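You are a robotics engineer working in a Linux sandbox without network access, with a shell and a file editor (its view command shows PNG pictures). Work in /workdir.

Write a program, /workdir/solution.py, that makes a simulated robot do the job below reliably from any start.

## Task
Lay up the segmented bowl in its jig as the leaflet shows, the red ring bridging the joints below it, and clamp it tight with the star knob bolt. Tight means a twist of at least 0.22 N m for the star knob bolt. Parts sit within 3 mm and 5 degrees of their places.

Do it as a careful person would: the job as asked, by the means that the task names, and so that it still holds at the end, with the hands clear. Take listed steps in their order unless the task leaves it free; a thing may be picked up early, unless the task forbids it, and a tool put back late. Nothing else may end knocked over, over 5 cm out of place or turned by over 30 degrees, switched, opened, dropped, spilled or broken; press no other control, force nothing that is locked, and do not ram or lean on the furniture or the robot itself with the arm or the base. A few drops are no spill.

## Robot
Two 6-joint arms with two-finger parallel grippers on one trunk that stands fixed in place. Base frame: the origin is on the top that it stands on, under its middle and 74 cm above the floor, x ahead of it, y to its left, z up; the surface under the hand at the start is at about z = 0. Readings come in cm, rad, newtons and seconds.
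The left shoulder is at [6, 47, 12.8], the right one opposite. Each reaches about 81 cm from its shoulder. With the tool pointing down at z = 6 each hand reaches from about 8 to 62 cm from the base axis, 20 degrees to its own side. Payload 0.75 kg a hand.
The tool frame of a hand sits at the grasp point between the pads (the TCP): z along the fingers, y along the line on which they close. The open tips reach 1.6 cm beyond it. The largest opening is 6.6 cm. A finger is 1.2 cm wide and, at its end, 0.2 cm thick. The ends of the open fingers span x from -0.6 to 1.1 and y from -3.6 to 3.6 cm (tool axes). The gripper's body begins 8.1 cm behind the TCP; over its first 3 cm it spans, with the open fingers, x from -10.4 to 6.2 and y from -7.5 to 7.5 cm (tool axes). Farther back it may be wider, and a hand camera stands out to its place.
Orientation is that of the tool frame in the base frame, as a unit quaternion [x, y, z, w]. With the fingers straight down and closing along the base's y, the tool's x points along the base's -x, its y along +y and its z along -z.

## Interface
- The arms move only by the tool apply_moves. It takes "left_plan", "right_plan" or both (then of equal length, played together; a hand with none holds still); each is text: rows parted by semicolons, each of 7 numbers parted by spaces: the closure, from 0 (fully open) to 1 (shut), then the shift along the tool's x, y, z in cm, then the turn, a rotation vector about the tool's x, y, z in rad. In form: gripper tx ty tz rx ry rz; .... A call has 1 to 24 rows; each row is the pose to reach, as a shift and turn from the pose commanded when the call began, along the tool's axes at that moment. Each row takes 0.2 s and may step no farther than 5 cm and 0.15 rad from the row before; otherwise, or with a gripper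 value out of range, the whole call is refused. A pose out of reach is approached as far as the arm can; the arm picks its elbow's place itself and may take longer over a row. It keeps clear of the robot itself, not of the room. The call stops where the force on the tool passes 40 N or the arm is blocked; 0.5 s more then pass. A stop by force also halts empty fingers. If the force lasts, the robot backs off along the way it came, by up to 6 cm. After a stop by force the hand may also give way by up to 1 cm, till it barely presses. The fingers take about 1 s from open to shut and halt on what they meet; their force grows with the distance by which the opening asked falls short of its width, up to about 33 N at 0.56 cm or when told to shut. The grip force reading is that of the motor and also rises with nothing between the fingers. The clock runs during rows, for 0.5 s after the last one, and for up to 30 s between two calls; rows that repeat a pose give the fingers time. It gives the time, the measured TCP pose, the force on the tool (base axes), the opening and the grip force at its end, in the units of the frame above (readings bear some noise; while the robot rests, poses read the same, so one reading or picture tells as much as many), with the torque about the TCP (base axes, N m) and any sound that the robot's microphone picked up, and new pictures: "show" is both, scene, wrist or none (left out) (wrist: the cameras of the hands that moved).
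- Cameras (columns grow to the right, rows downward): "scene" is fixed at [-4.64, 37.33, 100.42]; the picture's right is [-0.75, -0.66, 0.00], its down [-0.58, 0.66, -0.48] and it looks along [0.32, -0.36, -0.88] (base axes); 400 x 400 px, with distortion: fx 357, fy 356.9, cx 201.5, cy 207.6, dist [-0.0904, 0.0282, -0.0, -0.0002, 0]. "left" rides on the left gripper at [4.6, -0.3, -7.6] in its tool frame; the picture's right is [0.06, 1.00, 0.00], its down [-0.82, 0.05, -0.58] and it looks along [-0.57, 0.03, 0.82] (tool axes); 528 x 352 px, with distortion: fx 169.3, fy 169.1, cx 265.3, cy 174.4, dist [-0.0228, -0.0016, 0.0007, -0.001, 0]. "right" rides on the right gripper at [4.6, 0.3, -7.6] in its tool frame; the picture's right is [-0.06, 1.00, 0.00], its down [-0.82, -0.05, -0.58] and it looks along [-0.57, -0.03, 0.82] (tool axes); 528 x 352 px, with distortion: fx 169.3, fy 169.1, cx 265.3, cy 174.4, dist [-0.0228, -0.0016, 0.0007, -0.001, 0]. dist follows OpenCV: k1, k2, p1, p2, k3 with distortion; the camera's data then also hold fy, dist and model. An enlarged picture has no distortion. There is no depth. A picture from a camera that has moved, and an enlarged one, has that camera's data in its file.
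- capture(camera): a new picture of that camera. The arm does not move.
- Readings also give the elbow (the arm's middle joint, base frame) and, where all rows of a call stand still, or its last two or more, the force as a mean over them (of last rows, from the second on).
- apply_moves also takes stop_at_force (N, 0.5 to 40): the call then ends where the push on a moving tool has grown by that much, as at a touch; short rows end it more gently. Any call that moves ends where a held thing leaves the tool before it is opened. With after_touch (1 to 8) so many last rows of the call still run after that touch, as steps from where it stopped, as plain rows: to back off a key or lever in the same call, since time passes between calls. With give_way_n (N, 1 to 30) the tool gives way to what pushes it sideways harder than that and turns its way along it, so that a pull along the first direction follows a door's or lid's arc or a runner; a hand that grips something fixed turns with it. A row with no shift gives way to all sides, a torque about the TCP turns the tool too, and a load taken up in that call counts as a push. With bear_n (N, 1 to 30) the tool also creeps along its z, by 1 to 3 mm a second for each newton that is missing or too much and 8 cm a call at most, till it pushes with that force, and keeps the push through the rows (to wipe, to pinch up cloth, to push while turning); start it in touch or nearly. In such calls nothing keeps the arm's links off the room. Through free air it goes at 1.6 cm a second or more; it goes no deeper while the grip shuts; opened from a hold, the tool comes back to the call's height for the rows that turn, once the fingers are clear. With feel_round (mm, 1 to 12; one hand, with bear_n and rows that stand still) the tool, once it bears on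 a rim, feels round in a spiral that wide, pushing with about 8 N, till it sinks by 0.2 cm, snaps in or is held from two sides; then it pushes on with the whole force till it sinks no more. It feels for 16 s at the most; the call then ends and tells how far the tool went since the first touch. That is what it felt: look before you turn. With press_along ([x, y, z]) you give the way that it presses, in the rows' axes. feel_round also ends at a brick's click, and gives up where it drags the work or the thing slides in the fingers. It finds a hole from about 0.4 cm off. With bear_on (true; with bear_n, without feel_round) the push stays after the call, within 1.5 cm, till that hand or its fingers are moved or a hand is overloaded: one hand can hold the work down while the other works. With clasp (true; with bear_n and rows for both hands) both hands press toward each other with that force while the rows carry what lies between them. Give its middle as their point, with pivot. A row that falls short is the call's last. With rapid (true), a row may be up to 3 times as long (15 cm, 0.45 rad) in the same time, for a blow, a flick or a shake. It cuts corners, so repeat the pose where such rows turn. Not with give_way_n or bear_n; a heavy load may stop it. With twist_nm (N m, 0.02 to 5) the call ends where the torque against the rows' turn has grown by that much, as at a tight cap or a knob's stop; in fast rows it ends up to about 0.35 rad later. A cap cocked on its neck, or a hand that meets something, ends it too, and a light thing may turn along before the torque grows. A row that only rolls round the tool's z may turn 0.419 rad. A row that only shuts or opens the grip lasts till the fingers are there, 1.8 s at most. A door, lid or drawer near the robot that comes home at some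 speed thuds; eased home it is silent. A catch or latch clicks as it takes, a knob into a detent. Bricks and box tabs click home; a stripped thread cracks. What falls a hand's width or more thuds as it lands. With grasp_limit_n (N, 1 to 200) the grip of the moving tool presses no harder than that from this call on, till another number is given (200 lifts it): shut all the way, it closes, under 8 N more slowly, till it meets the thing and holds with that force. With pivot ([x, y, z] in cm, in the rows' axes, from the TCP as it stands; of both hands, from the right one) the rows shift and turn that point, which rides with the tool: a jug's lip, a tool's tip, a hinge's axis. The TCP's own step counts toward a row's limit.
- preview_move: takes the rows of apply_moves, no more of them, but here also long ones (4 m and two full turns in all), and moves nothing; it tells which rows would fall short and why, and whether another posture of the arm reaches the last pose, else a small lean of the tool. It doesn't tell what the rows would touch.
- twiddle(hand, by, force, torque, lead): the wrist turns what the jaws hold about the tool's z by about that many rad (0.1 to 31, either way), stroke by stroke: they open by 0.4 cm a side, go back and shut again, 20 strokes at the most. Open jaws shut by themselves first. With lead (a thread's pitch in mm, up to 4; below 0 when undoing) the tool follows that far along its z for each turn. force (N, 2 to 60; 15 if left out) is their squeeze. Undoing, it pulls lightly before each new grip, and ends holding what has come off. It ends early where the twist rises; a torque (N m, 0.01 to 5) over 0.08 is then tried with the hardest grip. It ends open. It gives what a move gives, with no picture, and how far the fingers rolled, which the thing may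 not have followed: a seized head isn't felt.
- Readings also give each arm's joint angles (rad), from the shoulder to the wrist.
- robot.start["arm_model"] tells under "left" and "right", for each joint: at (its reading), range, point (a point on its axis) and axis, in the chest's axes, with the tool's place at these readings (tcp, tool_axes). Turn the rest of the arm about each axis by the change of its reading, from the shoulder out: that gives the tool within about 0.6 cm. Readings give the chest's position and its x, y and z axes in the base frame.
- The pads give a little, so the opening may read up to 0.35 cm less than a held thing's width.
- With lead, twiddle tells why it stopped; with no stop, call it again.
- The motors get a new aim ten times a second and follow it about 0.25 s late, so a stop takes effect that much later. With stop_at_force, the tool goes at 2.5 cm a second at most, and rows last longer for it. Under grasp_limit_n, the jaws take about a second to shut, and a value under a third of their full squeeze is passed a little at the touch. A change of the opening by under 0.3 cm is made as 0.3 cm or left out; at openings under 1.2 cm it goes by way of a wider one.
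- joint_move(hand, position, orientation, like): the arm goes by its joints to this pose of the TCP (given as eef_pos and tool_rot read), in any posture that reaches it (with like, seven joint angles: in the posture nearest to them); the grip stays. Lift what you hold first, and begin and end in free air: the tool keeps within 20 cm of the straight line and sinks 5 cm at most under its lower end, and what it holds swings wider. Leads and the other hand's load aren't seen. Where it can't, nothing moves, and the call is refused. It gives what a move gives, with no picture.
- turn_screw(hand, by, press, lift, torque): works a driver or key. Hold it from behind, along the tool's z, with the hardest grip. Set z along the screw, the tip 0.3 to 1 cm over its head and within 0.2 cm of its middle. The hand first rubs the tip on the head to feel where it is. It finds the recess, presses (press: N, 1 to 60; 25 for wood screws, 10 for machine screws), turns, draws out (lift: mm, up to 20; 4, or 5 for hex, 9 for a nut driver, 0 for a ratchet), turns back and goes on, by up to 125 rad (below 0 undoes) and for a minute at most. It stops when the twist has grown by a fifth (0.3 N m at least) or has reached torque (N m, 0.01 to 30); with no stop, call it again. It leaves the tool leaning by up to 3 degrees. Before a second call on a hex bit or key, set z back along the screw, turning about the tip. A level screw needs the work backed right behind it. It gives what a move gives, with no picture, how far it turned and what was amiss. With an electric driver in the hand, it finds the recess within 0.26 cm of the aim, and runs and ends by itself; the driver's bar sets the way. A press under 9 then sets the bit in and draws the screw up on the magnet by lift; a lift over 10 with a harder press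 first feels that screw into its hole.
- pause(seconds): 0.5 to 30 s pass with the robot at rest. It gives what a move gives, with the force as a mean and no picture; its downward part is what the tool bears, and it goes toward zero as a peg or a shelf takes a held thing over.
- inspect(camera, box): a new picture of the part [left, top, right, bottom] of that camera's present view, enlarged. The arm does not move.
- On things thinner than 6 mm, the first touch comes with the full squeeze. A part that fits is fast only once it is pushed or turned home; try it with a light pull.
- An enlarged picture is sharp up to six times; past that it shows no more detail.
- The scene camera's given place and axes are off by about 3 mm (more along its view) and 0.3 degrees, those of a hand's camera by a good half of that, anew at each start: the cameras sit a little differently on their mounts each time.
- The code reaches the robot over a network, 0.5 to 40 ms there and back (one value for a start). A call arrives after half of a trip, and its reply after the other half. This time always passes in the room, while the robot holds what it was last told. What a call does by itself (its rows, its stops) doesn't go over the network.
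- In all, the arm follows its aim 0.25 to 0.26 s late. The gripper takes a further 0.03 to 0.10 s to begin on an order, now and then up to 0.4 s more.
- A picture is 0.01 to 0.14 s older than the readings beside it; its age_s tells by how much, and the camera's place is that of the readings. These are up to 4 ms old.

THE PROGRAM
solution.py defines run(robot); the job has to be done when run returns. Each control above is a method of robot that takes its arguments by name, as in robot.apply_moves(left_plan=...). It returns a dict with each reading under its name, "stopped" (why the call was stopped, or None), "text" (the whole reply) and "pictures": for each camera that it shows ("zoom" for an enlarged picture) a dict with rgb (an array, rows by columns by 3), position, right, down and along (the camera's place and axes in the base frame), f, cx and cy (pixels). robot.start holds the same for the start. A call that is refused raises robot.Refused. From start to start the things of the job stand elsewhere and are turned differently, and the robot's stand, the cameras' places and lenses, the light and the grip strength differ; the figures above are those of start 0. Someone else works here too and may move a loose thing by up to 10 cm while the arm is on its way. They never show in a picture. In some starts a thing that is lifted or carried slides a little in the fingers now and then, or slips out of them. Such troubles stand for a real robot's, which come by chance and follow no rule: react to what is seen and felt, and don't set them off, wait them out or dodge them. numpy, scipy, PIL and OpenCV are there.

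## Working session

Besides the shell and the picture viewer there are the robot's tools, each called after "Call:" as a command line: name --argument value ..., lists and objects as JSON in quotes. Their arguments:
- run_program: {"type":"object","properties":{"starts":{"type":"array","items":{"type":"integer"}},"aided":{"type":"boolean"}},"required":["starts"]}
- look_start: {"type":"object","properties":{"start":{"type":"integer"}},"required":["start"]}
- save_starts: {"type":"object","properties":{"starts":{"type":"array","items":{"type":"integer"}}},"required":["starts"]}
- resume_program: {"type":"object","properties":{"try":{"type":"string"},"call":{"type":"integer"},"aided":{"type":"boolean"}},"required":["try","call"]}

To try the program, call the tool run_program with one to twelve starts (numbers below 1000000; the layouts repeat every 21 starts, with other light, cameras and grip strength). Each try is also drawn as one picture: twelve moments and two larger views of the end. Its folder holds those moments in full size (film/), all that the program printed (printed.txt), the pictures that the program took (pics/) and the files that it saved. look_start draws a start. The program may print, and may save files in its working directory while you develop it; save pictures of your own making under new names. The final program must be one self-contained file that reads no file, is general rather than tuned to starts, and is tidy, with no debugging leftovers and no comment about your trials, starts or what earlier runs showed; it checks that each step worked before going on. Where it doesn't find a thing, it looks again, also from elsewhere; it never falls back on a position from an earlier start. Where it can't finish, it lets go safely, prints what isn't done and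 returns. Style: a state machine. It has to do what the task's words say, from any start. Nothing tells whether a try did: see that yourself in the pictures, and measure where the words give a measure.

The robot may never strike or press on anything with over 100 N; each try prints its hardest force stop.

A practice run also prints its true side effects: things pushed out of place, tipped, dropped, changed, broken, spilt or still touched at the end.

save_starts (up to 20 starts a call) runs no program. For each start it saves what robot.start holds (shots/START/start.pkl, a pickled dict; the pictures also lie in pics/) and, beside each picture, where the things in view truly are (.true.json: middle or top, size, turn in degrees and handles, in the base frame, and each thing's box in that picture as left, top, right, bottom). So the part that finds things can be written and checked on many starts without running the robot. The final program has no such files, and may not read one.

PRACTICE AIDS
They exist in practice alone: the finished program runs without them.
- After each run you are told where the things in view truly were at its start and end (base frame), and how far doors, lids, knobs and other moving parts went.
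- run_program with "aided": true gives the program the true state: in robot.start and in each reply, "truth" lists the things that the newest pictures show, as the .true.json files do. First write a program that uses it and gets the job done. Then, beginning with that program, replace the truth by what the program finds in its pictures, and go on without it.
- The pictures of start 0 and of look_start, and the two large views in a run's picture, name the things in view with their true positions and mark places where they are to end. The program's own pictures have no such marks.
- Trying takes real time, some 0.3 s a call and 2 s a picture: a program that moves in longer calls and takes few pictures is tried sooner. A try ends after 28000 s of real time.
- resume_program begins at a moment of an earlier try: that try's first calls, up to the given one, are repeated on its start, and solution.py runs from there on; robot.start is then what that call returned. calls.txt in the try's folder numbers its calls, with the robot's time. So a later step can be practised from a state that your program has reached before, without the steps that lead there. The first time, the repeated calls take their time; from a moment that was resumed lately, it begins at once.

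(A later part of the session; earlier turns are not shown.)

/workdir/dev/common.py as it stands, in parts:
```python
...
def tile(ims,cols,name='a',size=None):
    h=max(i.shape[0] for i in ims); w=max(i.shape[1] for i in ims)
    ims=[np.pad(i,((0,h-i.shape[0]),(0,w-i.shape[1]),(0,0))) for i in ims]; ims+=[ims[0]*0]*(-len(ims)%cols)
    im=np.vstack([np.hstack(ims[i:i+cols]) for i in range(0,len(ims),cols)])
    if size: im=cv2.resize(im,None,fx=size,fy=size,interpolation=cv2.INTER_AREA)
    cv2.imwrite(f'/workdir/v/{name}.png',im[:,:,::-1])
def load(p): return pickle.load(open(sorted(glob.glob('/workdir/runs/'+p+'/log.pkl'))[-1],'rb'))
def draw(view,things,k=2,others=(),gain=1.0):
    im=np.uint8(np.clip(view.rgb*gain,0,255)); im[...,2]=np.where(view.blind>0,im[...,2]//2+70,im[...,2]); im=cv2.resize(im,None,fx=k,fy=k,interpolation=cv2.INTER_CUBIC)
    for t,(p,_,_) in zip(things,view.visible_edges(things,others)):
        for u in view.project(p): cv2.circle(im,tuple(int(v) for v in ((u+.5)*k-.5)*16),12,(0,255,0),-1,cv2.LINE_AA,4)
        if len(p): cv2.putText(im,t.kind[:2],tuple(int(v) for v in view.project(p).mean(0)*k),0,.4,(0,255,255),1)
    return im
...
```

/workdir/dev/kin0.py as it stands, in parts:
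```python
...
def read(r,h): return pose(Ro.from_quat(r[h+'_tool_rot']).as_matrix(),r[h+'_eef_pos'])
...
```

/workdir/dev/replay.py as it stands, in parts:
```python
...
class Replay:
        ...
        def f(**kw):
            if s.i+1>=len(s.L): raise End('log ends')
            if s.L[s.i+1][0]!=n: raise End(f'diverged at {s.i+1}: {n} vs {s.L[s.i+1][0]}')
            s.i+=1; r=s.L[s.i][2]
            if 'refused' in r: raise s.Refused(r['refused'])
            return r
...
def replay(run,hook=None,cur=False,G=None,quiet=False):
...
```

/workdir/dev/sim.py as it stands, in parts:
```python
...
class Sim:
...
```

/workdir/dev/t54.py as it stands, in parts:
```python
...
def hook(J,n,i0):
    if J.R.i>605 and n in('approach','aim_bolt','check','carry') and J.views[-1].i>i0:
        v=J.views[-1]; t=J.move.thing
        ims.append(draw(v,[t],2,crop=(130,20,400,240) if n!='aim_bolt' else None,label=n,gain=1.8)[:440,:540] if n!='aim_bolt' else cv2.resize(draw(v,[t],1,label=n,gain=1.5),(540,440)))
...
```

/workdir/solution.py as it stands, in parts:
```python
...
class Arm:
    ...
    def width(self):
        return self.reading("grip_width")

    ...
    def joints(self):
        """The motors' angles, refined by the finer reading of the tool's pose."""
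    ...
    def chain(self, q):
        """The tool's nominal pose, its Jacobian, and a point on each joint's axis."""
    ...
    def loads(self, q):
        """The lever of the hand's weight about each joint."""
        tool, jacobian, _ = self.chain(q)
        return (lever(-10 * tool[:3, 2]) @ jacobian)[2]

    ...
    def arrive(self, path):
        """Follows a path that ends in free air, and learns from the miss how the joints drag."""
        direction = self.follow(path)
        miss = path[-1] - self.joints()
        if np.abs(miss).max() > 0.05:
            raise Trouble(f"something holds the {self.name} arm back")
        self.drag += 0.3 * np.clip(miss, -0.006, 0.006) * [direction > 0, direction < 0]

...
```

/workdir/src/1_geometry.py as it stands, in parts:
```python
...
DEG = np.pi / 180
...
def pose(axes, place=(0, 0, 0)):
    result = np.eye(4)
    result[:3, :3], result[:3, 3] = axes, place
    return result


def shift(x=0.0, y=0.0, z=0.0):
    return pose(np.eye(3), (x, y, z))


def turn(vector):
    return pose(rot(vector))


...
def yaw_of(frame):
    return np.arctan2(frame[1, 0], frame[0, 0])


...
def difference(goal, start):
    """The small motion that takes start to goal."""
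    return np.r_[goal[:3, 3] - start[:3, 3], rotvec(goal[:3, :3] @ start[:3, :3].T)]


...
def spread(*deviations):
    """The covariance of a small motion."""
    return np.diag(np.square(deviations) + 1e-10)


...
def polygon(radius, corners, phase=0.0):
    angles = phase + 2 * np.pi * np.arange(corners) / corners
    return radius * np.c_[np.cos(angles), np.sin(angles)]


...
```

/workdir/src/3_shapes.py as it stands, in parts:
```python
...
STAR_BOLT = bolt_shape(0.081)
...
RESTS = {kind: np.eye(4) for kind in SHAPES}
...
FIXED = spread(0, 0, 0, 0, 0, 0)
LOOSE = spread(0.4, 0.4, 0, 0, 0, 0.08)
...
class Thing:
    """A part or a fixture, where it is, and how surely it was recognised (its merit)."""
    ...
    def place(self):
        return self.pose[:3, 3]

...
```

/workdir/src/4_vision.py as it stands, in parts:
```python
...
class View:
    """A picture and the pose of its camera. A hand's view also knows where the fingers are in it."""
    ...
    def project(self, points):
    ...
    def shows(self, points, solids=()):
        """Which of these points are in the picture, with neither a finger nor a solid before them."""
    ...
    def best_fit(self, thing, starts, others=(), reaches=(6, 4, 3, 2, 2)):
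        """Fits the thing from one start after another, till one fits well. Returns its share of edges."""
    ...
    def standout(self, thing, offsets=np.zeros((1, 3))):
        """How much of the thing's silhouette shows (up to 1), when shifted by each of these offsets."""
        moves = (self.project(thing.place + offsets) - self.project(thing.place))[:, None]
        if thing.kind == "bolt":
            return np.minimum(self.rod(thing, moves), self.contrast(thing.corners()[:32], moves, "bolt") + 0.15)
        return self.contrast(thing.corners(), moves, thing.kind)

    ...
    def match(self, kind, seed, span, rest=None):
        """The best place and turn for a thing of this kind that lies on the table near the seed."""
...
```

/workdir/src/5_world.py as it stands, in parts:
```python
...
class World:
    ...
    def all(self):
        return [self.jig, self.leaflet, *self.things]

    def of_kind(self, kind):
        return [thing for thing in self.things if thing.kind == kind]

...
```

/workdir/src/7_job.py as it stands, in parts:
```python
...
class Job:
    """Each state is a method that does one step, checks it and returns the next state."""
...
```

View /workdir/v/a.png

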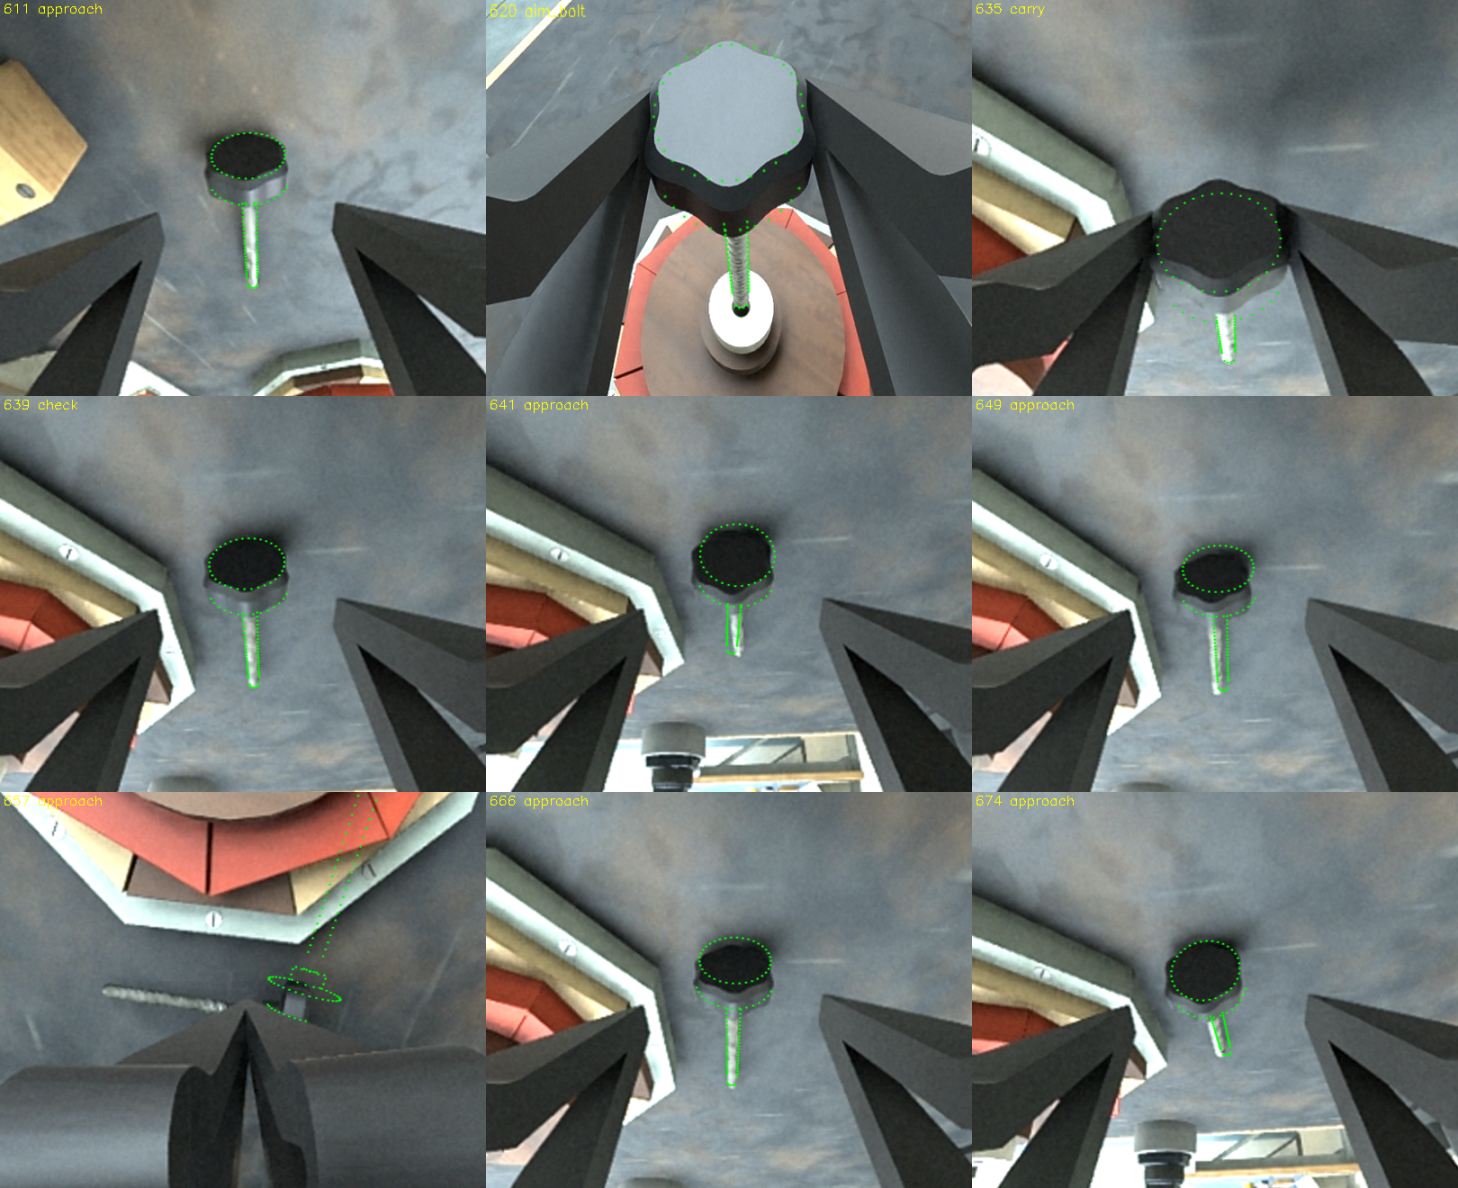

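```bash
cd /workdir/dev && cat > t55.py <<'E'
# per arrive(): wanted joint change, miss (mrad), drag
from replay import *
import replay as RP
run=sys.argv[1]; a,b=int(sys.argv[2]),int(sys.argv[3])
d=sorted(glob.glob('/workdir/runs/'+run))[-1]; L=pickle.load(open(d+'/log.pkl','rb')); G={}
exec(compile(open(d+'/solution.py').read().split('import pickle, time, traceback')[0],d+'/solution.py','exec'),G); G['print']=lambda *a:None
R=Replay(L); J=G['Job'](R); f=G['Arm'].follow; rec=[]
np.set_printoptions(precision=1,suppress=True,linewidth=220,formatter={'float':lambda x:f'{x:6.1f}'})
def follow(s,path,**k):
    q0=s.joints(); c0=s.command; dr=f(s,path,**k); q=s.joints()
    rec.append(dict(i=R.i,arm=s.name,q0=q0,goal=path[-1],q=q,c0=c0,c=s.command,dir=dr,drag=s.drag.copy(),loads=s.loads(q),w=s.width()))
    if a<=R.i<=b: print(R.i,s.name[0],'want',np.clip((path[-1]-q0)*1e3,-99,99),'miss',(path[-1]-q)*1e3,'c-q',(s.command-q)*1e3,'mm',(s.chain(path[-1])[0]-s.chain(q)[0])[:3,3]*10)
    return dr
G['Arm'].follow=follow
try: J.run()
except End: pass
pickle.dump(rec,open(f'/tmp/rec_{run[:3]}.pkl','wb'))
for x in J.arms: print(x.name,x.drag*1e3)
E
python t55.py '031*' 616 632; python t55.py '031*' 441 496
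```

```text
616 r want [  99.0   99.0  -99.0   99.0   99.0   99.0] miss [  -1.8    0.0   -5.6    0.2   -2.2    3.7] c-q [   2.4   -9.5  -16.2    4.3   -3.1    9.5] mm [   1.8    0.3    1.8]
618 r want [  -1.6    9.3   12.5    8.3  -10.6  -24.0] miss [  -1.7   -2.1   -1.0    3.2    4.1   -5.6] c-q [  -3.5  -11.7    4.6    7.4   -5.8   -2.8] mm [   0.0   -0.6    2.1]
619 r want [  -1.7   -2.1   -1.0    3.2    4.1   -5.6] miss [   0.6    0.5    0.5   -0.4    0.5   -3.1] c-q [  -1.7  -37.5  -11.7    4.7   -0.9   -1.9] mm [  -0.4    0.1   -0.5]
621 r want [  -1.3    9.6   11.0    9.7   -1.8  -18.7] miss [  -1.3    0.9   -3.2    6.4    6.4   -6.9] c-q [  -3.5   -9.3    2.2   11.3   -2.2   -6.7] mm [  -0.2   -0.0    1.9]
622 r want [  -1.3    0.9   -3.2    6.4    6.4   -6.9] miss [   0.4   -4.1   -0.5    0.5    4.5   -3.2] c-q [  -2.2  -14.1  -12.5    7.2    3.3   -4.7] mm [  -1.1   -0.4    2.6]
623 r want [   0.4   -4.1   -0.5    0.5    4.5   -3.2] miss [   0.4   -1.2    0.6   -2.1    3.6   -1.2] c-q [  -2.1  -39.1  -11.6    4.6    3.8   -3.7] mm [  -0.9   -0.5    0.2]
624 r want [   0.4   -1.2    0.6   -2.1    3.6   -1.2] miss [   0.4   -0.2    2.5    6.6   -3.4   -2.0] c-q [  -2.2  -38.4    6.9    1.2   -2.1   -4.8] mm [   0.0    0.7    0.3]
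625 r want [   0.4   -0.2    2.5    6.6   -3.4   -2.0] miss [   1.2   -0.3    1.1    2.0   -4.6   -2.6] c-q [  -1.3  -38.6    6.3    8.9  -11.4   -6.1] mm [   0.0    0.8   -0.0]
626 r want [   1.2    9.0   19.9   10.5  -13.8  -30.5] miss [  -1.8    3.4   -4.6    3.5    1.0   -2.4] c-q [   1.8   -7.8    1.0   11.0   -7.2   -6.7] mm [   1.4    0.4    0.3]
627 r want [  -2.7    6.9   10.2    9.1   -4.1  -21.0] miss [  -2.6    1.3    1.0    5.1    0.8  -10.2] c-q [  -5.1   -9.9    6.6   12.5   -7.3  -14.5] mm [   1.0   -0.4   -0.1]
628 r want [  -2.6    1.3    1.0    5.1    0.8  -10.2] miss [   1.9    1.6   -3.0   -1.3   -3.7   -3.4] c-q [  -1.4   -9.2    2.9    7.7   -3.3   -9.4] mm [   0.2    1.1   -0.2]
629 r want [   1.9    1.6   -3.0   -1.3   -3.7   -3.4] miss [  -1.4   -1.4    1.5    3.5   -0.4    1.0] c-q [   2.2  -11.7  -10.4   -0.0   -8.3   -6.0] mm [   0.5   -0.3    0.8]
630 r want [  -1.4   -1.4    1.5    3.5   -0.4    1.0] miss [  -1.1   -0.8   -2.8   -1.6    3.4   -0.5] c-q [  -3.8  -39.0    2.3    7.0   -4.5    6.4] mm [   0.3   -0.4    1.1]
631 r want [  -1.1   -0.8   -2.8   -1.6    3.4   -0.5] miss [   1.7    0.6    4.5    2.3   -4.5    5.2] c-q [  -1.4  -37.9   -7.0   -0.2   -5.1   -1.5] mm [  -0.6    0.5   -1.5]
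632 r want [   0.1  -22.9  -49.0  -21.2   23.9   71.2] miss [   2.1   -1.3   -4.6   -0.9   -0.2    3.3] c-q [   0.7  -39.6  -14.9   -2.6   -2.6   10.1] mm [  -0.6    0.9    2.1]
left [[  -0.2   -0.7   -1.2    0.5    0.7    1.4]
 [   0.4    0.4   -3.4    1.5    2.4    0.8]]
right [[  -0.1   -3.9    1.3   -4.4   -5.4    3.9]
 [   0.0   -3.1    2.4   -1.5   -2.7    3.4]]
441 l want [  -4.9   -5.1   36.7   11.8  -49.6   -8.6] miss [  -0.1   -1.6    1.3    1.8   -1.2   -0.5] c-q [  -2.5  -32.7    0.6    3.4   -6.2   -4.4] mm [   0.2    0.2    0.4]
442 l want [  -0.1   23.3   39.3    2.0  -64.2   -1.3] miss [   0.4    4.2   -0.8    1.8    3.1   -1.1] c-q [  -2.0   -2.5   -0.9    3.9   -2.3   -5.1] mm [   0.0    0.8   -1.7]
443 l want [  -8.5   13.0  -13.7    1.9    7.3  -10.0] miss [  -1.5    5.0   -5.0    2.7    6.0   -1.5] c-q [  -4.0   -1.7  -20.9    4.9    8.6   -5.5] mm [  -0.2   -0.1   -1.0]
444 l want [  -1.5    5.0   -5.0    2.7    6.0   -1.5] miss [   0.1    4.5   -3.4    1.8    4.9   -0.4] c-q [  -2.8   -0.8  -20.8    4.8    9.3   -4.9] mm [   0.2    0.4   -1.1]
445 l want [   0.1    4.5   -3.4    1.8    4.9   -0.4] miss [   2.5   -0.6    4.3   -4.9   -6.9    7.4] c-q [  -0.4   -4.5  -14.1   -1.4   -1.0    2.9] mm [   0.3    0.1   -0.9]
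446 l want [   2.5   -0.6    4.3   -4.9   -6.9    7.4] miss [  -0.3   -1.0   -2.8    1.0    2.1   -3.2] c-q [   3.6  -32.8   -2.9   -1.8   -3.3    0.2] mm [   0.3   -0.4    1.3]
447 l want [  -0.3   -1.0   -2.8    1.0    2.1   -3.2] miss [  -0.7    0.6    8.9    0.9   -5.7    1.3] c-q [   3.2  -31.5   -8.3    2.9   -1.6   -3.3] mm [  -1.1    1.2   -2.8]
448 l want [  -0.0  -30.8  -52.5   -0.3   83.4    1.0] miss [   0.4   -3.6    5.0   -2.5   -0.8    3.5] c-q [   3.6  -35.6  -10.6    0.7    1.5    6.0] mm [  -0.9    0.7    0.2]
450 l want [  99.0    5.7   99.0  -19.1  -90.5  -99.0] miss [  -0.5   -7.8    2.8   -0.1    3.0    3.3] c-q [   3.3  -11.7    2.1   -2.7   -1.7   -1.0] mm [  -0.9    0.5    2.8]
452 l want [   0.1   36.2   54.9    0.2  -99.0    3.2] miss [  -1.5   -2.7    5.0    1.2   -2.6   -4.4] c-q [   1.7   -8.4    5.4   -1.6   -6.4   -1.9] mm [  -1.0    0.3   -0.1]
454 l want [   0.8  -87.1  -99.0    0.5   99.0   -0.6] miss [   0.8   -3.1    4.6   -2.1   -0.9    7.8] c-q [   4.5  -34.3  -10.9    0.2    1.6    4.6] mm [  -0.8    0.7    0.1]
456 l want [  21.9   99.0  -99.0  -36.9   99.0   37.2] miss [  -1.3    6.8  -13.2    1.4    9.9    1.6] c-q [   2.6    0.6  -27.0   -1.4   13.1    4.0] mm [   0.6   -1.0    0.5]
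458 l want [  -4.0   12.4   99.0   -0.7  -99.0    0.3] miss [   1.6    1.5   -4.3   -0.5    0.8   -3.4] c-q [  -1.3   -2.8   -3.9   -2.8   -2.9    0.4] mm [   1.2   -0.2    0.4]
459 l want [  -0.5   14.8   58.5   -1.4  -75.5   -2.0] miss [  -0.2   -5.4    4.1    0.3   -0.4    2.6] c-q [  -1.0   -9.2    3.4   -2.2   -3.8    1.1] mm [  -0.5    0.4    1.5]
461 l want [  -0.2  -64.1  -69.3    1.4   99.0   -3.3] miss [  -0.4   -3.1    3.4    0.9   -4.1    4.0] c-q [  -1.2  -36.7  -12.0    2.6    0.9    2.5] mm [   0.0   -0.0    0.4]
462 l want [ -99.0   99.0  -99.0  -99.0  -99.0  -99.0] miss [   1.0   -0.7   -2.2    0.3   -2.5   -4.2] c-q [  -1.4   -5.3  -17.6   -2.9   -6.5   -4.5] mm [   1.1   -0.4    1.1]
464 l want [   0.5    0.7   19.7   -1.2  -27.0    4.3] miss [   1.1   -0.0   -5.5   -0.4    0.9   -2.2] c-q [   4.6   -4.9   -7.6   -3.5   -3.9    0.8] mm [   1.1   -0.5    1.7]
465 l want [   1.1   -0.0   -5.5   -0.4    0.9   -2.2] miss [  -3.0   -1.4   -4.7    4.1    4.6   -2.2] c-q [   0.8   -6.3  -20.8    1.0    7.2   -3.7] mm [  -0.7   -0.7    2.1]
466 l want [  -3.0   -1.4   -4.7    4.1    4.6   -2.2] miss [  -2.8    4.1    8.2    3.3   -3.7    1.4] c-q [  -4.9  -34.5   -9.3    5.1    0.3   -0.8] mm [  -1.6    0.6   -4.9]
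467 l want [  -2.8    4.1    8.2    3.3   -3.7    1.4] miss [  -0.8   -3.2    1.9    1.9    0.8   -2.6] c-q [  -3.7   -8.0   -1.8    4.7   -3.8   -0.3] mm [  -0.4    0.4    1.1]
468 l want [  -0.8   12.3   49.6   -1.2  -61.3    9.8] miss [   0.9    0.4    2.1   -0.6    1.9   -0.6] c-q [  -2.3   -5.4   -1.0   -3.9   -2.4    1.0] mm [  -0.3    0.9   -0.9]
469 l want [  -3.5  -17.4   36.1   -1.1  -14.9   -1.8] miss [   0.7    1.7   -5.9    2.5    6.1    0.1] c-q [  -2.5  -35.4   -8.9   -0.7    1.8   -1.7] mm [   0.7    0.3    0.7]
470 l want [   0.7    1.7   -5.9    2.5    6.1    0.1] miss [  -0.4   -2.1   -1.5    1.5    2.5   -1.7] c-q [   2.6   -7.9  -17.1    4.9    5.4   -3.5] mm [   0.1    0.0    1.6]
471 l want [  -0.4   -2.1   -1.5    1.5    2.5   -1.7] miss [  -1.4    2.1    6.5    0.7   -1.1   -1.4] c-q [   1.5  -34.4   -9.6    4.5    2.5   -3.1] mm [  -1.5    0.9   -3.2]
472 l want [  -1.4    2.1    6.5    0.7   -1.1   -1.4] miss [  -1.8    2.8  -12.2    0.4    9.3   -1.5] c-q [  -4.7   -3.5  -17.1    4.4    6.8   -3.6] mm [  -0.1   -1.4    2.1]
473 l want [  -1.8    2.8  -12.2    0.4    9.3   -1.5] miss [  -1.8   -2.2    1.3    1.0   -1.1    0.3] c-q [  -5.3   -7.8  -13.0    5.0    2.2   -2.3] mm [  -0.7   -0.5    0.8]
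474 l want [  -1.8    0.9    7.8    0.5  -10.6    2.3] miss [   0.5   -2.1    7.6   -0.3   -4.6   -1.2] c-q [  -3.6   -8.3    1.0    4.3   -5.3    0.3] mm [  -0.3    0.8   -1.1]
476 l want [  24.8  -69.1  -99.0    5.1   99.0   -9.4] miss [  -1.0    1.6   -5.3   -0.4    3.6   -2.4] c-q [   1.8  -33.8  -19.4    3.7    6.6   -4.9] mm [  -0.3   -0.7    0.8]
478 l want [  50.2   99.0  -99.0   99.0   99.0   84.8] miss [  -0.2    4.9   -7.6    1.5    4.6   -0.0] c-q [   2.4   -1.3  -22.7    6.6    9.2    1.5] mm [   0.5   -0.2   -0.4]
480 l want [  16.2    7.3   99.0    2.8  -99.0  -15.0] miss [   1.1   -0.0   -1.1   -2.7    0.3   -0.2] c-q [   3.5   -4.8   -7.2    2.9    0.1   -3.5] mm [   0.1   -0.1    0.2]
481 l want [   9.9   14.6   54.7   -0.2  -70.5   -5.8] miss [   0.8   -0.2    2.4   -2.9   -2.9    0.0] c-q [   3.6   -4.9   -3.9    0.1   -3.0   -3.3] mm [  -0.2   -0.0   -0.7]
483 l want [  -0.8  -40.5  -95.6   -3.2   99.0   28.1] miss [   1.2    5.0  -13.2    2.3    7.8    0.2] c-q [  -2.9  -30.3  -30.1    0.9   13.8    1.7] mm [   1.6   -0.1    1.3]
484 l want [ -93.6  -99.0   99.0  -99.0  -99.0   99.0] miss [   1.4   -1.7    4.9   -0.9   -3.8    3.1] c-q [  -2.3  -33.0   -2.2   -2.1   -4.9    4.6] mm [   0.1    0.8   -0.6]
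486 l want [   3.9   -1.8   32.8   -7.5  -40.3    9.2] miss [   1.3   -0.0   11.2    0.8  -10.8    0.4] c-q [   4.1  -31.8    5.5   -0.6  -13.1    2.9] mm [   0.1    1.3   -3.3]
487 l want [   1.3   -0.0   11.2    0.8  -10.8    0.4] miss [  -2.9    0.9   10.0   -6.4   -8.6   -5.6] c-q [   0.3  -30.9    6.2   -2.7  -12.7   -3.2] mm [  -2.7   -0.7   -3.3]
488 l want [  -2.9    0.9   10.0   -6.4   -8.6   -5.6] miss [  -0.0   -8.4    7.5   -2.0   -3.3   -0.1] c-q [  -3.3  -12.6    5.5   -3.2   -9.2   -3.4] mm [  -0.9    0.6    2.1]
489 l want [  -0.0   -8.4    7.5   -2.0   -3.3   -0.1] miss [   3.0   -2.9   -0.8   -2.0    3.1    5.1] c-q [  -0.3  -34.6   -1.1   -3.8   -3.8    1.8] mm [   0.8    0.9    1.7]
490 l want [   3.0   -2.9   -0.8   -2.0    3.1    5.1] miss [   2.4    3.4    0.6   -1.7   -7.7    5.2] c-q [   4.7  -29.2  -18.6   -4.1   -0.6    7.8] mm [   1.6   -0.4   -1.6]
491 l want [   2.4   27.6   38.5   -4.4  -69.8   10.5] miss [   0.8   -1.7    1.0   -3.2    2.2    0.3] c-q [   3.8   -7.7    0.7   -6.1   -3.8    4.4] mm [  -0.5    0.3    0.6]
492 l want [  -9.0   -5.6    9.3   -1.0   -3.0  -10.2] miss [   0.1   -4.4    0.4    4.4    1.9   -2.9] c-q [  -3.2  -36.0    0.1    1.5   -4.1   -6.2] mm [   0.5    0.7    2.0]
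493 l want [   0.1   -4.4    0.4    4.4    1.9   -2.9] miss [   1.3   -1.9   -4.9    3.5   -7.4    1.3] c-q [  -2.0  -34.8   -5.2    5.5   -2.1   -2.9] mm [   2.9   -1.5    2.8]
494 l want [   1.3   -1.9   -4.9    3.5   -7.4    1.3] miss [   0.1   -0.1    4.2   -2.5   -0.1   -2.7] c-q [   3.1  -33.5  -14.7    0.6   -5.5    1.5] mm [  -1.1    0.7   -1.3]
495 l want [   0.1   -0.1    4.2   -2.5   -0.1   -2.7] miss [   0.1    1.1   -2.7   -4.6    4.5    4.7] c-q [   3.1  -32.4   -2.9   -6.2   -0.8    0.9] mm [  -0.7   -0.4    0.2]
496 l want [   0.1    5.4    2.7   -5.1   -5.2    5.5] miss [   0.0    0.5    0.7   -0.8   -2.1    1.0] c-q [   3.0   -5.5   -0.2   -3.8   -7.5    4.4] mm [   0.0   -0.2   -0.4]
left [[  -0.2   -0.7   -1.2    0.5    0.7    1.4]
 [   0.4    0.4   -3.4    1.5    2.4    0.8]]
right [[  -0.1   -3.9    1.3   -4.4   -5.4    3.9]
 [   0.0   -3.1    2.4   -1.5   -2.7    3.4]]
```

```bash
cd /workdir/dev && (for r in 015 021; do python t55.py "$r*" 0 0 >/dev/null; done & for r in 025 030; do python t55.py "$r*" 0 0 > /dev/null; done; wait); cat > t56.py <<'E'
from common import *
from sim import Sim
J=Job(Sim(0)); A={a.name:a for a in J.arms}
np.set_printoptions(formatter={'float':lambda x:f'{x:5.1f}'})
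for r in ('015','021','025','030','031'):
    rec=pickle.load(open(f'/tmp/rec_{r}.pkl','rb'))
    for h in A:
      for name,sel in (('small',lambda x:abs(x['goal']-x['q0']).max()<.02),('large',lambda x:abs(x['goal']-x['q0']).max()>=.02)):
        X_=[x for x in rec if x['arm']==h and sel(x) and A[h].chain(x['goal'])[0][2,3]>3.8]
        if len(X_)<4: continue
        m=np.array([x['goal']-x['q'] for x in X_])*1e3; c=np.array([difference(A[h].chain(x['goal'])[0],A[h].chain(x['q'])[0]) for x in X_])*[10,10,10,1e3,1e3,1e3]
        print(r,h[0],name,len(X_),'joint',1.48*np.median(abs(m),0),'cart',1.48*np.median(abs(c),0))
E
python t56.py
```

```text
015 l small 50 joint [  1.0   1.7   6.2   2.5   4.8   3.1] cart [  0.6   0.5   1.3   3.1   2.1   2.6]
015 l large 97 joint [  1.3   3.9   4.6   2.8   4.2   3.8] cart [  0.6   0.7   1.3   3.6   2.8   3.2]
015 r small 36 joint [  1.9   2.0   3.0   2.7   2.8   2.3] cart [  0.7   0.4   0.9   2.2   2.3   2.5]
015 r large 84 joint [  1.5   3.2   3.9   2.6   3.2   3.7] cart [  0.8   0.8   1.1   3.0   2.9   2.9]
021 l large 44 joint [  1.5   2.7   2.5   2.9   2.9   4.5] cart [  0.4   0.5   0.6   3.2   2.9   3.3]
021 r large 24 joint [  1.3   3.1   3.8   2.7   2.6   3.9] cart [  0.6   0.4   1.0   3.6   2.0   2.9]
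025 l small 8 joint [  1.4   3.9   1.4   2.4   2.9   5.6] cart [  0.9   0.5   0.9   3.4   1.8   4.6]
025 l large 212 joint [  2.4   3.2   2.9   3.1   3.0   5.2] cart [  0.7   0.7   0.8   2.8   3.0   3.3]
025 r small 7 joint [  1.7   1.2   2.0   0.7   1.0   2.0] cart [  0.8   0.4   0.6   1.7   1.9   1.1]
025 r large 22 joint [  2.6   3.2   4.9   1.4   3.7   2.5] cart [  0.9   0.6   1.1   3.6   2.5   3.3]
030 l small 23 joint [  1.0   1.6   4.2   1.2   3.2   2.9] cart [  0.4   0.8   1.1   1.9   1.6   1.7]
030 l large 118 joint [  2.5   3.2   4.0   2.6   3.9   4.1] cart [  0.9   0.9   1.0   3.2   3.1   3.5]
030 r small 17 joint [  1.3   2.7   4.1   2.6   3.1   1.6] cart [  0.4   0.9   0.9   3.6   2.4   2.6]
030 r large 76 joint [  2.5   3.4   5.1   2.6   3.9   3.3] cart [  0.8   0.8   1.2   3.1   2.9   2.8]
031 l small 72 joint [  1.4   2.8   4.4   2.2   3.6   2.7] cart [  0.8   0.8   1.2   3.1   2.6   3.2]
031 l large 128 joint [  1.7   3.7   5.1   2.3   4.4   3.9] cart [  0.7   0.8   1.1   3.1   3.1   3.1]
031 r small 65 joint [  1.6   2.2   3.2   1.8   4.3   3.6] cart [  0.6   0.6   1.0   2.8   2.5   2.8]
031 r large 197 joint [  2.1   3.4   5.4   2.7   4.6   3.5] cart [  0.8   0.8   0.9   2.9   2.7   3.2]
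```

```bash
cd /workdir/dev && cat > t57.py <<'E'
from common import *
from sim import Sim
J=Job(Sim(0)); A={a.name:a for a in J.arms}
np.set_printoptions(formatter={'float':lambda x:f'{x:5.2f}'})
P=[];Z_=[]
for r in ('015','021','025','030','031'):
    rec=pickle.load(open(f'/tmp/rec_{r}.pkl','rb'))
    for x in rec:
        a=A[x['arm']]; g=a.chain(x['goal'])[0]; x['m']=difference(g,a.chain(x['q'])[0])*[10,10,10,1e3,1e3,1e3]; x['mv']=norm(difference(g,a.chain(x['q0'])[0])[:3]); x['z']=g[2,3]; x['dz']=g[2,3]-a.chain(x['q0'])[0][2,3]
    for x,y in zip(rec,rec[1:]):
        if x['arm']==y['arm'] and y['i']==x['i']+1 and y['z']>3.9: P.append((y['mv'],*x['m'],*y['m'],y['dz']))
P=np.array(P)
for lo,hi in ((0,.35),(.35,1.5),(1.5,4),(4,99)):
    Q=P[(P[:,0]>lo)&(P[:,0]<=hi)]
    print(lo,hi,len(Q),'corr',np.array([np.corrcoef(Q[:,1+k],Q[:,7+k])[0,1] for k in range(6)]),'sd',Q[:,7:13].std(0),'mean',Q[:,7:13].mean(0),'p95 lat',np.percentile(norm(Q[:,7:9],axis=1),[50,90,99]),'z',np.percentile(Q[:,9],[1,10,50,90,99]))
E
python t57.py
```

```text
0 0.35 203 corr [ 0.24 -0.06 -0.03  0.05  0.07 -0.02] sd [ 0.73  0.70  1.22  3.10  2.73  2.65] mean [ 0.09 -0.02  0.05 -0.01 -0.40 -0.22] p95 lat [ 0.79  1.50  2.57] z [-3.03 -1.55  0.04  1.51  3.02]
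0.35 1.5 109 corr [ 0.10  0.08  0.13  0.26 -0.09  0.19] sd [ 0.76  0.71  1.07  2.93  2.51  2.13] mean [ 0.20 -0.07  0.01 -0.16 -0.22 -0.08] p95 lat [ 0.82  1.50  2.55] z [-3.13 -1.14  0.04  1.09  2.89]
1.5 4 88 corr [ 0.36  0.19 -0.07  0.40  0.11  0.29] sd [ 0.67  0.70  1.03  2.89  2.37  2.61] mean [ 0.20  0.00  0.03 -0.12 -0.40 -0.45] p95 lat [ 0.84  1.40  2.24] z [-1.94 -1.25  0.09  1.10  2.79]
4 99 50 corr [ 0.05  0.25  0.20  0.07 -0.17  0.19] sd [ 1.02  0.99  1.02  3.13  2.58  3.19] mean [ 0.15  0.06  0.40 -0.50 -1.20 -0.09] p95 lat [ 1.05  2.56  3.24] z [-1.78 -0.80  0.39  1.83  2.29]
```

```bash
cd /workdir/dev && cat > t58.py <<'E'
# collect hand views that show the bolt on the table -> /tmp/boltviews_RUN.pkl
from replay import *
G={}; out=[]
def hook(J,n,i0):
    if n in('approach','check','examine','search','survey'):
        b=J.move.thing if J.move and J.move.thing.kind=='bolt' else (J.world.of_kind('bolt') or J.world.lost or [None])[0]
        if b is None or b.kind!='bolt': return
        for v in J.views:
            if v.i>i0 and v.arm and v.shows(b.place[None]).all() and np.linalg.norm(b.place-v.eye)<35:
                pic=list(J.R.L[v.i][2]['pictures'].values())[0]
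                out.append(dict(i=v.i,n=n,own=bool(J.move and J.move.thing is b),pic=pic,pose=v.pose,blind=v.blind,opening=v.opening,mount=v.arm.mount,bolt=b.pose,things=[(t.kind,t.pose) for t in J.world.all() if t is not b]))
J=replay(sys.argv[1],hook,G=G,quiet=True)
pickle.dump(out,open(f'/tmp/boltviews_{sys.argv[1][:3]}.pkl','wb')); print(sys.argv[1],len(out),[(o['i'],o['n'][:3]) for o in out if o['own']])
E
(python t58.py '031*' & (python t58.py '015*'; python t58.py '030*'); wait)
```

```text
015* 9 [(422, 'app')]
030* 12 []
END log ends
031* 67 [(611, 'app'), (639, 'che'), (641, 'app'), (649, 'app'), (657, 'app'), (666, 'app'), (674, 'app'), (682, 'app'), (690, 'app'), (699, 'app'), (709, 'che'), (718, 'app'), (726, 'app'), (734, 'app'), (743, 'app'), (753, 'che'), (762, 'app')]
```

```bash
cd /workdir/dev && cat > bv.py <<'E'
from common import *
from types import SimpleNamespace as NS
def views(run):
    for o in pickle.load(open(f'/tmp/boltviews_{run}.pkl','rb')):
        v=View(o['pic']); v.pose,v.blind,v.opening,v.arm=o['pose'],o['blind'],o['opening'],NS(mount=o['mount']); v.i=o['i']
        yield o,v,[Thing(k,p,FIXED) for k,p in o['things']]
E
cat > t59.py <<'E'
from bv import *
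ims=[]
for run in ('015','031'):
  for o,v,others in views(run):
    if not o['own']: continue
    t0=time.time(); m,b=v.match('bolt',o['bolt'][:3,3],2.5); t1=time.time()
    plain=Thing('bolt',b.pose); s0=v.best_fit(plain,[b.pose],others,(4,3,2))
    star=Thing('bolt',b.pose,spread(.4,.4,.1,0,0,.08),STAR_BOLT); s1=v.best_fit(star,[b.pose@turn(Z*p*DEG) for p in range(0,60,15)],others,(4,3,2))
    ph=yaw_of(inv(b.pose)@star.pose)/DEG
    print(run,o['i'],f'match {m:.2f}',b.place[:2].round(1),round(yaw_of(b.pose@inv(RESTS['bolt']))/DEG),f'plain {s0:.2f} {v.standout(plain)[0]:.2f}',plain.place[:2].round(1),f'star {s1:.2f} {v.standout(Thing("bolt",star.pose))[0]:.2f} ph {ph:.0f}',star.place.round(1),f'{t1-t0:.1f}s')
    c=np.int32(v.project(star.place)); im=draw(v,[star],3,gain=1.7); x,y=max(c[0]-55,0)*3,max(c[1]-35,0)*3; ims.append(im[y:y+330,x:x+330])
tile(ims[:16],4)
E
python t59.py
```

```text
015 422 match 0.88 [ 41.5 -30.7] 72 plain 0.53 0.77 [ 41.4 -30.7] star 0.64 0.74 ph 0 [ 41.5 -30.7   1.9] 0.3s
031 611 match 0.95 [ 32.3 -31.6] 75 plain 0.42 0.91 [ 32.5 -31.4] star 0.46 0.94 ph 15 [ 32.5 -31.6   1.9] 0.3s
031 639 match 0.94 [ 38.3 -12.2] 174 plain 0.47 0.75 [ 38.4 -12.2] star 0.46 0.75 ph 15 [ 38.4 -12.2   1.9] 0.3s
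031 641 match 0.88 [ 38.2 -11.9] -180 plain 0.63 0.78 [ 38.1 -12. ] star 0.79 0.80 ph 0 [ 38.1 -11.9   1.8] 0.3s
031 649 match 0.95 [ 38.3 -12.3] 177 plain 0.71 0.81 [ 38.1 -12. ] star 0.72 0.83 ph 0 [ 38.1 -12.1   1.8] 0.3s
031 657 match 0.57 [36.7 -9.6] -165 plain 0.25 0.39 [36.6 -9.7] star 0.27 0.43 ph 0 [36.6 -9.6  1.9] 0.3s
031 666 match 0.94 [ 38.5 -12. ] 177 plain 0.50 0.85 [ 38.5 -12. ] star 0.55 0.85 ph 0 [ 38.5 -12.    1.8] 0.2s
031 674 match 0.87 [ 37.9 -12.1] -180 plain 0.61 0.72 [ 38.1 -12. ] star 0.79 0.74 ph 0 [ 38.1 -11.9   1.8] 0.3s
031 682 match 0.89 [ 38.  -12.1] -180 plain 0.60 0.76 [ 38.1 -12. ] star 0.80 0.75 ph -0 [ 38.  -11.9   1.8] 0.3s
031 690 match 0.88 [ 38.  -12.2] 177 plain 0.53 0.65 [ 38.2 -12.2] star 0.72 0.75 ph 0 [ 38.1 -12.    1.8] 0.3s
031 699 match 0.66 [ 38.1 -12.5] -177 plain 0.40 0.64 [ 38.1 -12.4] star 0.44 0.64 ph 30 [ 38.1 -12.3   1.8] 0.2s
031 709 match 0.63 [ 41.6 -13. ] -159 plain 0.26 0.65 [ 41.6 -13. ] star 0.37 0.58 ph 30 [ 41.4 -13.1   1.8] 0.3s
031 718 match 0.88 [ 41.1 -12.2] -150 plain 0.79 0.86 [ 41.  -12.2] star 0.87 0.87 ph -0 [ 41.1 -12.2   1.8] 0.3s
031 726 match 0.91 [ 41.1 -12.2] -150 plain 0.79 0.91 [ 41.  -12.2] star 0.88 0.90 ph -0 [ 41.  -12.2   1.8] 0.3s
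031 734 match 0.87 [ 41.6 -12.3] -156 plain 0.49 0.83 [ 41.5 -12.4] star 0.52 0.85 ph 45 [ 41.5 -12.4   1.9] 0.3s
031 743 match 0.66 [ 41.3 -12.8] -150 plain 0.51 0.58 [ 41.3 -12.9] star 0.57 0.58 ph 15 [ 41.2 -12.9   1.8] 0.3s
031 753 match 0.64 [ 41.3 -12.7] -159 plain 0.44 0.48 [ 41.1 -12.6] star 0.47 0.46 ph 0 [ 41.1 -12.6   1.8] 0.3s
031 762 match 0.72 [ 41.9 -11.8] -153 plain 0.50 0.75 [ 41.8 -11.7] star 0.51 0.74 ph 15 [ 41.8 -11.7   1.8] 0.3s
```

View /workdir/v/a.png

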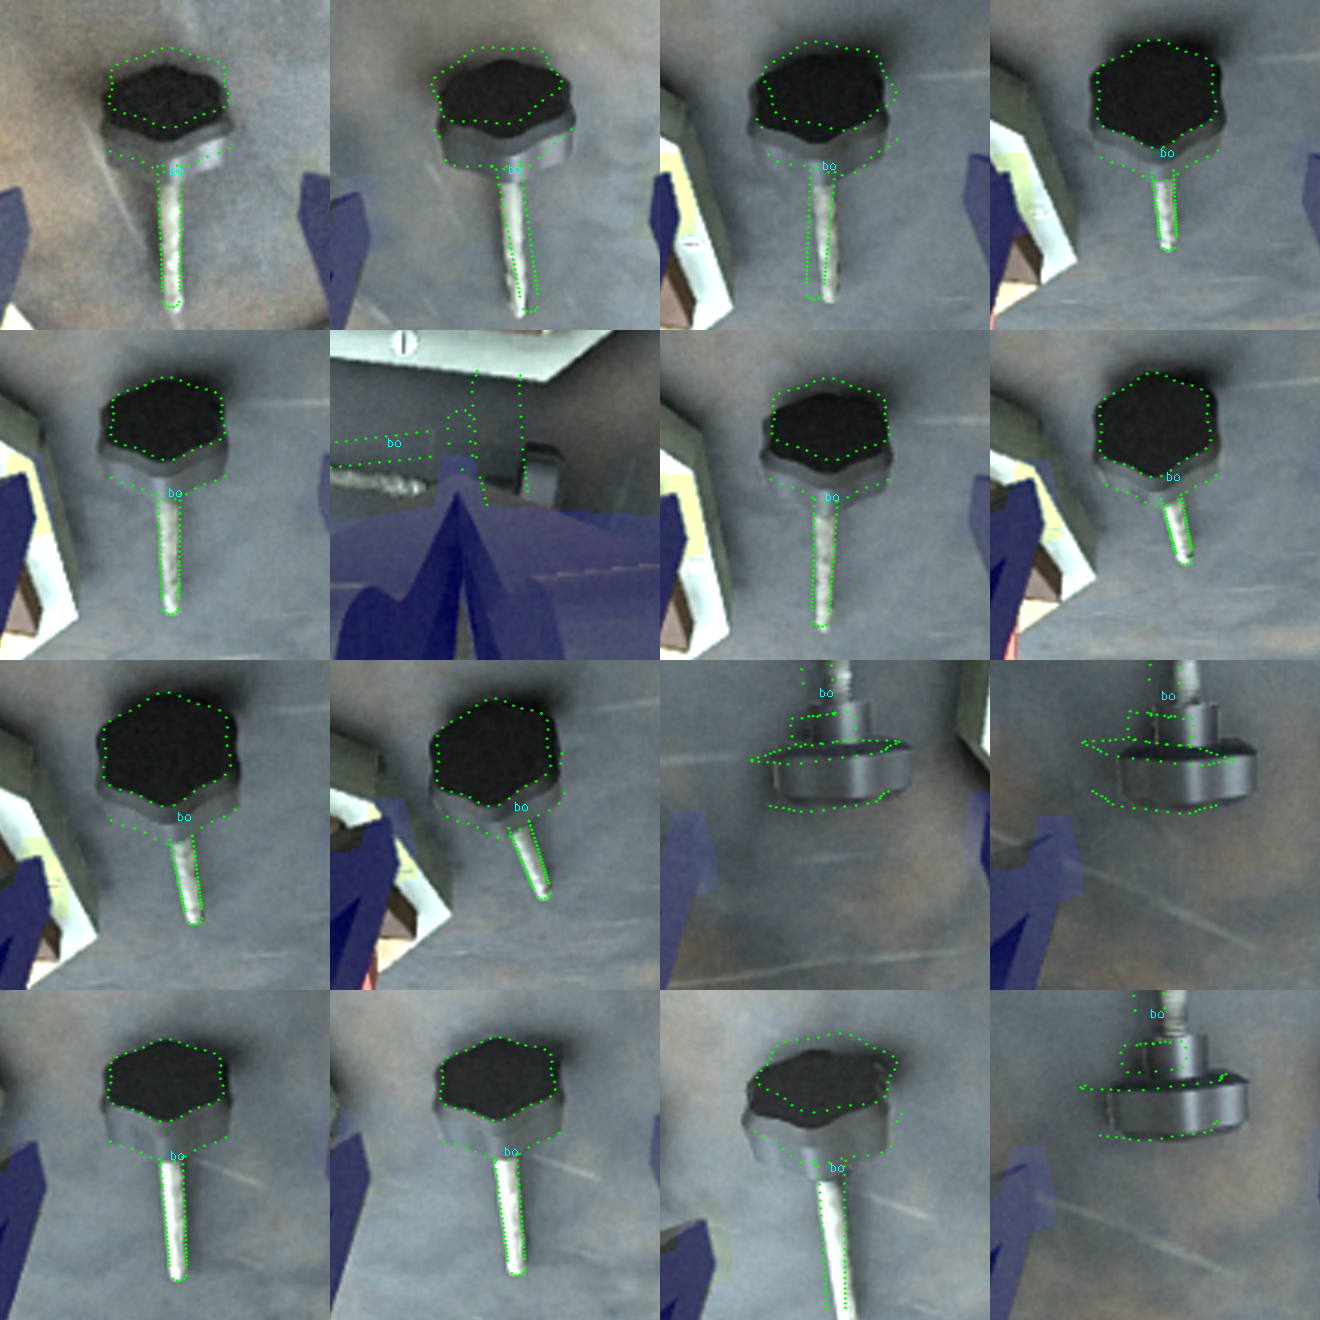

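```bash
cd /workdir/dev && cat > t59.py <<'E'
from bv import *
ims=[]; neg=[]; rng=np.random.default_rng(0)
for run in ('015','031'):
  for o,v,others in views(run):
    if not o['own']: continue
    t0=time.time(); m,b=v.match('bolt',o['bolt'][:3,3],2.5)
    starts=[shift(*d,0)@b.pose for d in [(0,0),*polygon(.45,6)]]
    plain=Thing('bolt',b.pose); s0=v.best_fit(plain,starts,others,(6,4,3,2,2))
    star=Thing('bolt',b.pose,LOOSE,STAR_BOLT); s1=v.best_fit(star,starts,others,(6,4,3,2,2)); t1=time.time()
    print(run,o['i'],f'match {m:.2f}',b.place[:2].round(1),round(yaw_of(b.pose@inv(RESTS['bolt']))/DEG),f'plain {s0:.2f} {v.standout(plain)[0]:.2f}',plain.place[:2].round(1),f'star {s1:.2f} {v.standout(Thing("bolt",star.pose))[0]:.2f}',star.place.round(1),round(yaw_of(star.pose@inv(RESTS['bolt']))/DEG),f'{t1-t0:.1f}s')
    c=np.int32(v.project(star.place)); im=draw(v,[star],3,gain=1.7); x,y=max(c[0]-55,0)*3,max(c[1]-35,0)*3; ims.append(im[y:y+330,x:x+330])
    for k in range(6):
        p=b.place+np.r_[polygon(rng.uniform(6,9),1,rng.uniform(0,7))[0],0]
        if norm((p-others[0].place)[:2])<12 or not v.shows(p[None]).all(): continue
        m,f=v.match('bolt',p,2.5); f2=Thing('bolt',f.pose); s=v.best_fit(f2,[shift(*d,0)@f.pose for d in [(0,0),*polygon(.45,6)]],others,(6,4,3,2,2)); neg.append((m,s,v.standout(f2)[0]))
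neg=np.array(neg); print(len(neg)); print(neg[np.argsort(-neg[:,:2].sum(1))[:8]])
tile(ims[:16],4)
E
python t59.py
```

```text
015 422 match 0.88 [ 41.5 -30.7] 72 plain 0.77 0.68 [ 41.7 -30.3] star 0.89 0.68 [ 41.7 -30.3   1.8] 76 0.4s
031 611 match 0.95 [ 32.3 -31.6] 75 plain 0.69 0.84 [ 32.5 -31.2] star 0.79 0.83 [ 32.5 -31.1   1.8] 71 0.5s
031 639 match 0.94 [ 38.3 -12.2] 174 plain 0.61 0.84 [ 38.2 -12. ] star 0.76 0.78 [ 38.1 -11.9   1.8] -180 0.5s
031 641 match 0.88 [ 38.2 -11.9] -180 plain 0.64 0.78 [ 38.1 -12. ] star 0.79 0.80 [ 38.1 -11.9   1.8] -180 0.5s
031 649 match 0.95 [ 38.3 -12.3] 177 plain 0.74 0.80 [ 38.1 -12. ] star 0.78 0.72 [ 38.1 -11.9   1.8] -180 0.5s
031 657 match 0.57 [36.7 -9.6] -165 plain 0.25 0.41 [36.4 -9.6] star 0.28 0.28 [36.5 -9.9  1.9] -165 0.5s
031 666 match 0.94 [ 38.5 -12. ] 177 plain 0.61 0.88 [ 38.1 -12. ] star 0.69 0.84 [ 38.1 -11.9   1.8] 180 0.5s
031 674 match 0.87 [ 37.9 -12.1] -180 plain 0.71 0.72 [ 38.2 -11.9] star 0.80 0.74 [ 38.1 -11.9   1.9] -180 0.5s
031 682 match 0.89 [ 38.  -12.1] -180 plain 0.63 0.73 [ 38.1 -11.8] star 0.80 0.75 [ 38.  -11.9   1.8] -180 0.5s
031 690 match 0.88 [ 38.  -12.2] 177 plain 0.63 0.61 [ 38.1 -11.8] star 0.79 0.73 [ 38.1 -11.9   1.8] -180 0.5s
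031 699 match 0.66 [ 38.1 -12.5] -177 plain 0.57 0.56 [ 38.1 -12.3] star 0.56 0.58 [ 38.1 -12.3   1.8] -177 0.5s
031 709 match 0.63 [ 41.6 -13. ] -159 plain 0.47 0.33 [ 41.2 -12.7] star 0.47 0.39 [ 41.3 -12.8   1.8] -159 0.5s
031 718 match 0.88 [ 41.1 -12.2] -150 plain 0.79 0.86 [ 41.  -12.2] star 0.87 0.87 [ 41.1 -12.2   1.8] -151 0.4s
031 726 match 0.91 [ 41.1 -12.2] -150 plain 0.79 0.90 [ 41.  -12.2] star 0.88 0.91 [ 41.1 -12.2   1.8] -151 0.4s
031 734 match 0.87 [ 41.6 -12.3] -156 plain 0.69 0.78 [ 41.  -12.2] star 0.78 0.79 [ 41.  -12.2   1.8] -153 0.5s
031 743 match 0.66 [ 41.3 -12.8] -150 plain 0.75 0.40 [ 41.1 -12.3] star 0.73 0.40 [ 41.1 -12.3   1.9] -151 0.5s
031 753 match 0.64 [ 41.3 -12.7] -159 plain 0.54 0.50 [ 41.2 -12.9] star 0.53 0.51 [ 41.2 -12.9   1.9] -158 0.5s
031 762 match 0.72 [ 41.9 -11.8] -153 plain 0.57 0.67 [ 41.7 -11.6] star 0.57 0.66 [ 41.7 -11.6   1.9] -151 0.5s
74
[[ 0.5   0.78 -0.06]
 [ 0.46  0.72 -0.05]
 [ 0.64  0.51  0.27]
 [ 0.51  0.6   0.4 ]
 [ 0.5   0.6   0.04]
 [ 0.65  0.38  0.2 ]
 [ 0.6   0.37  0.3 ]
 [ 0.59  0.37  0.51]]
```

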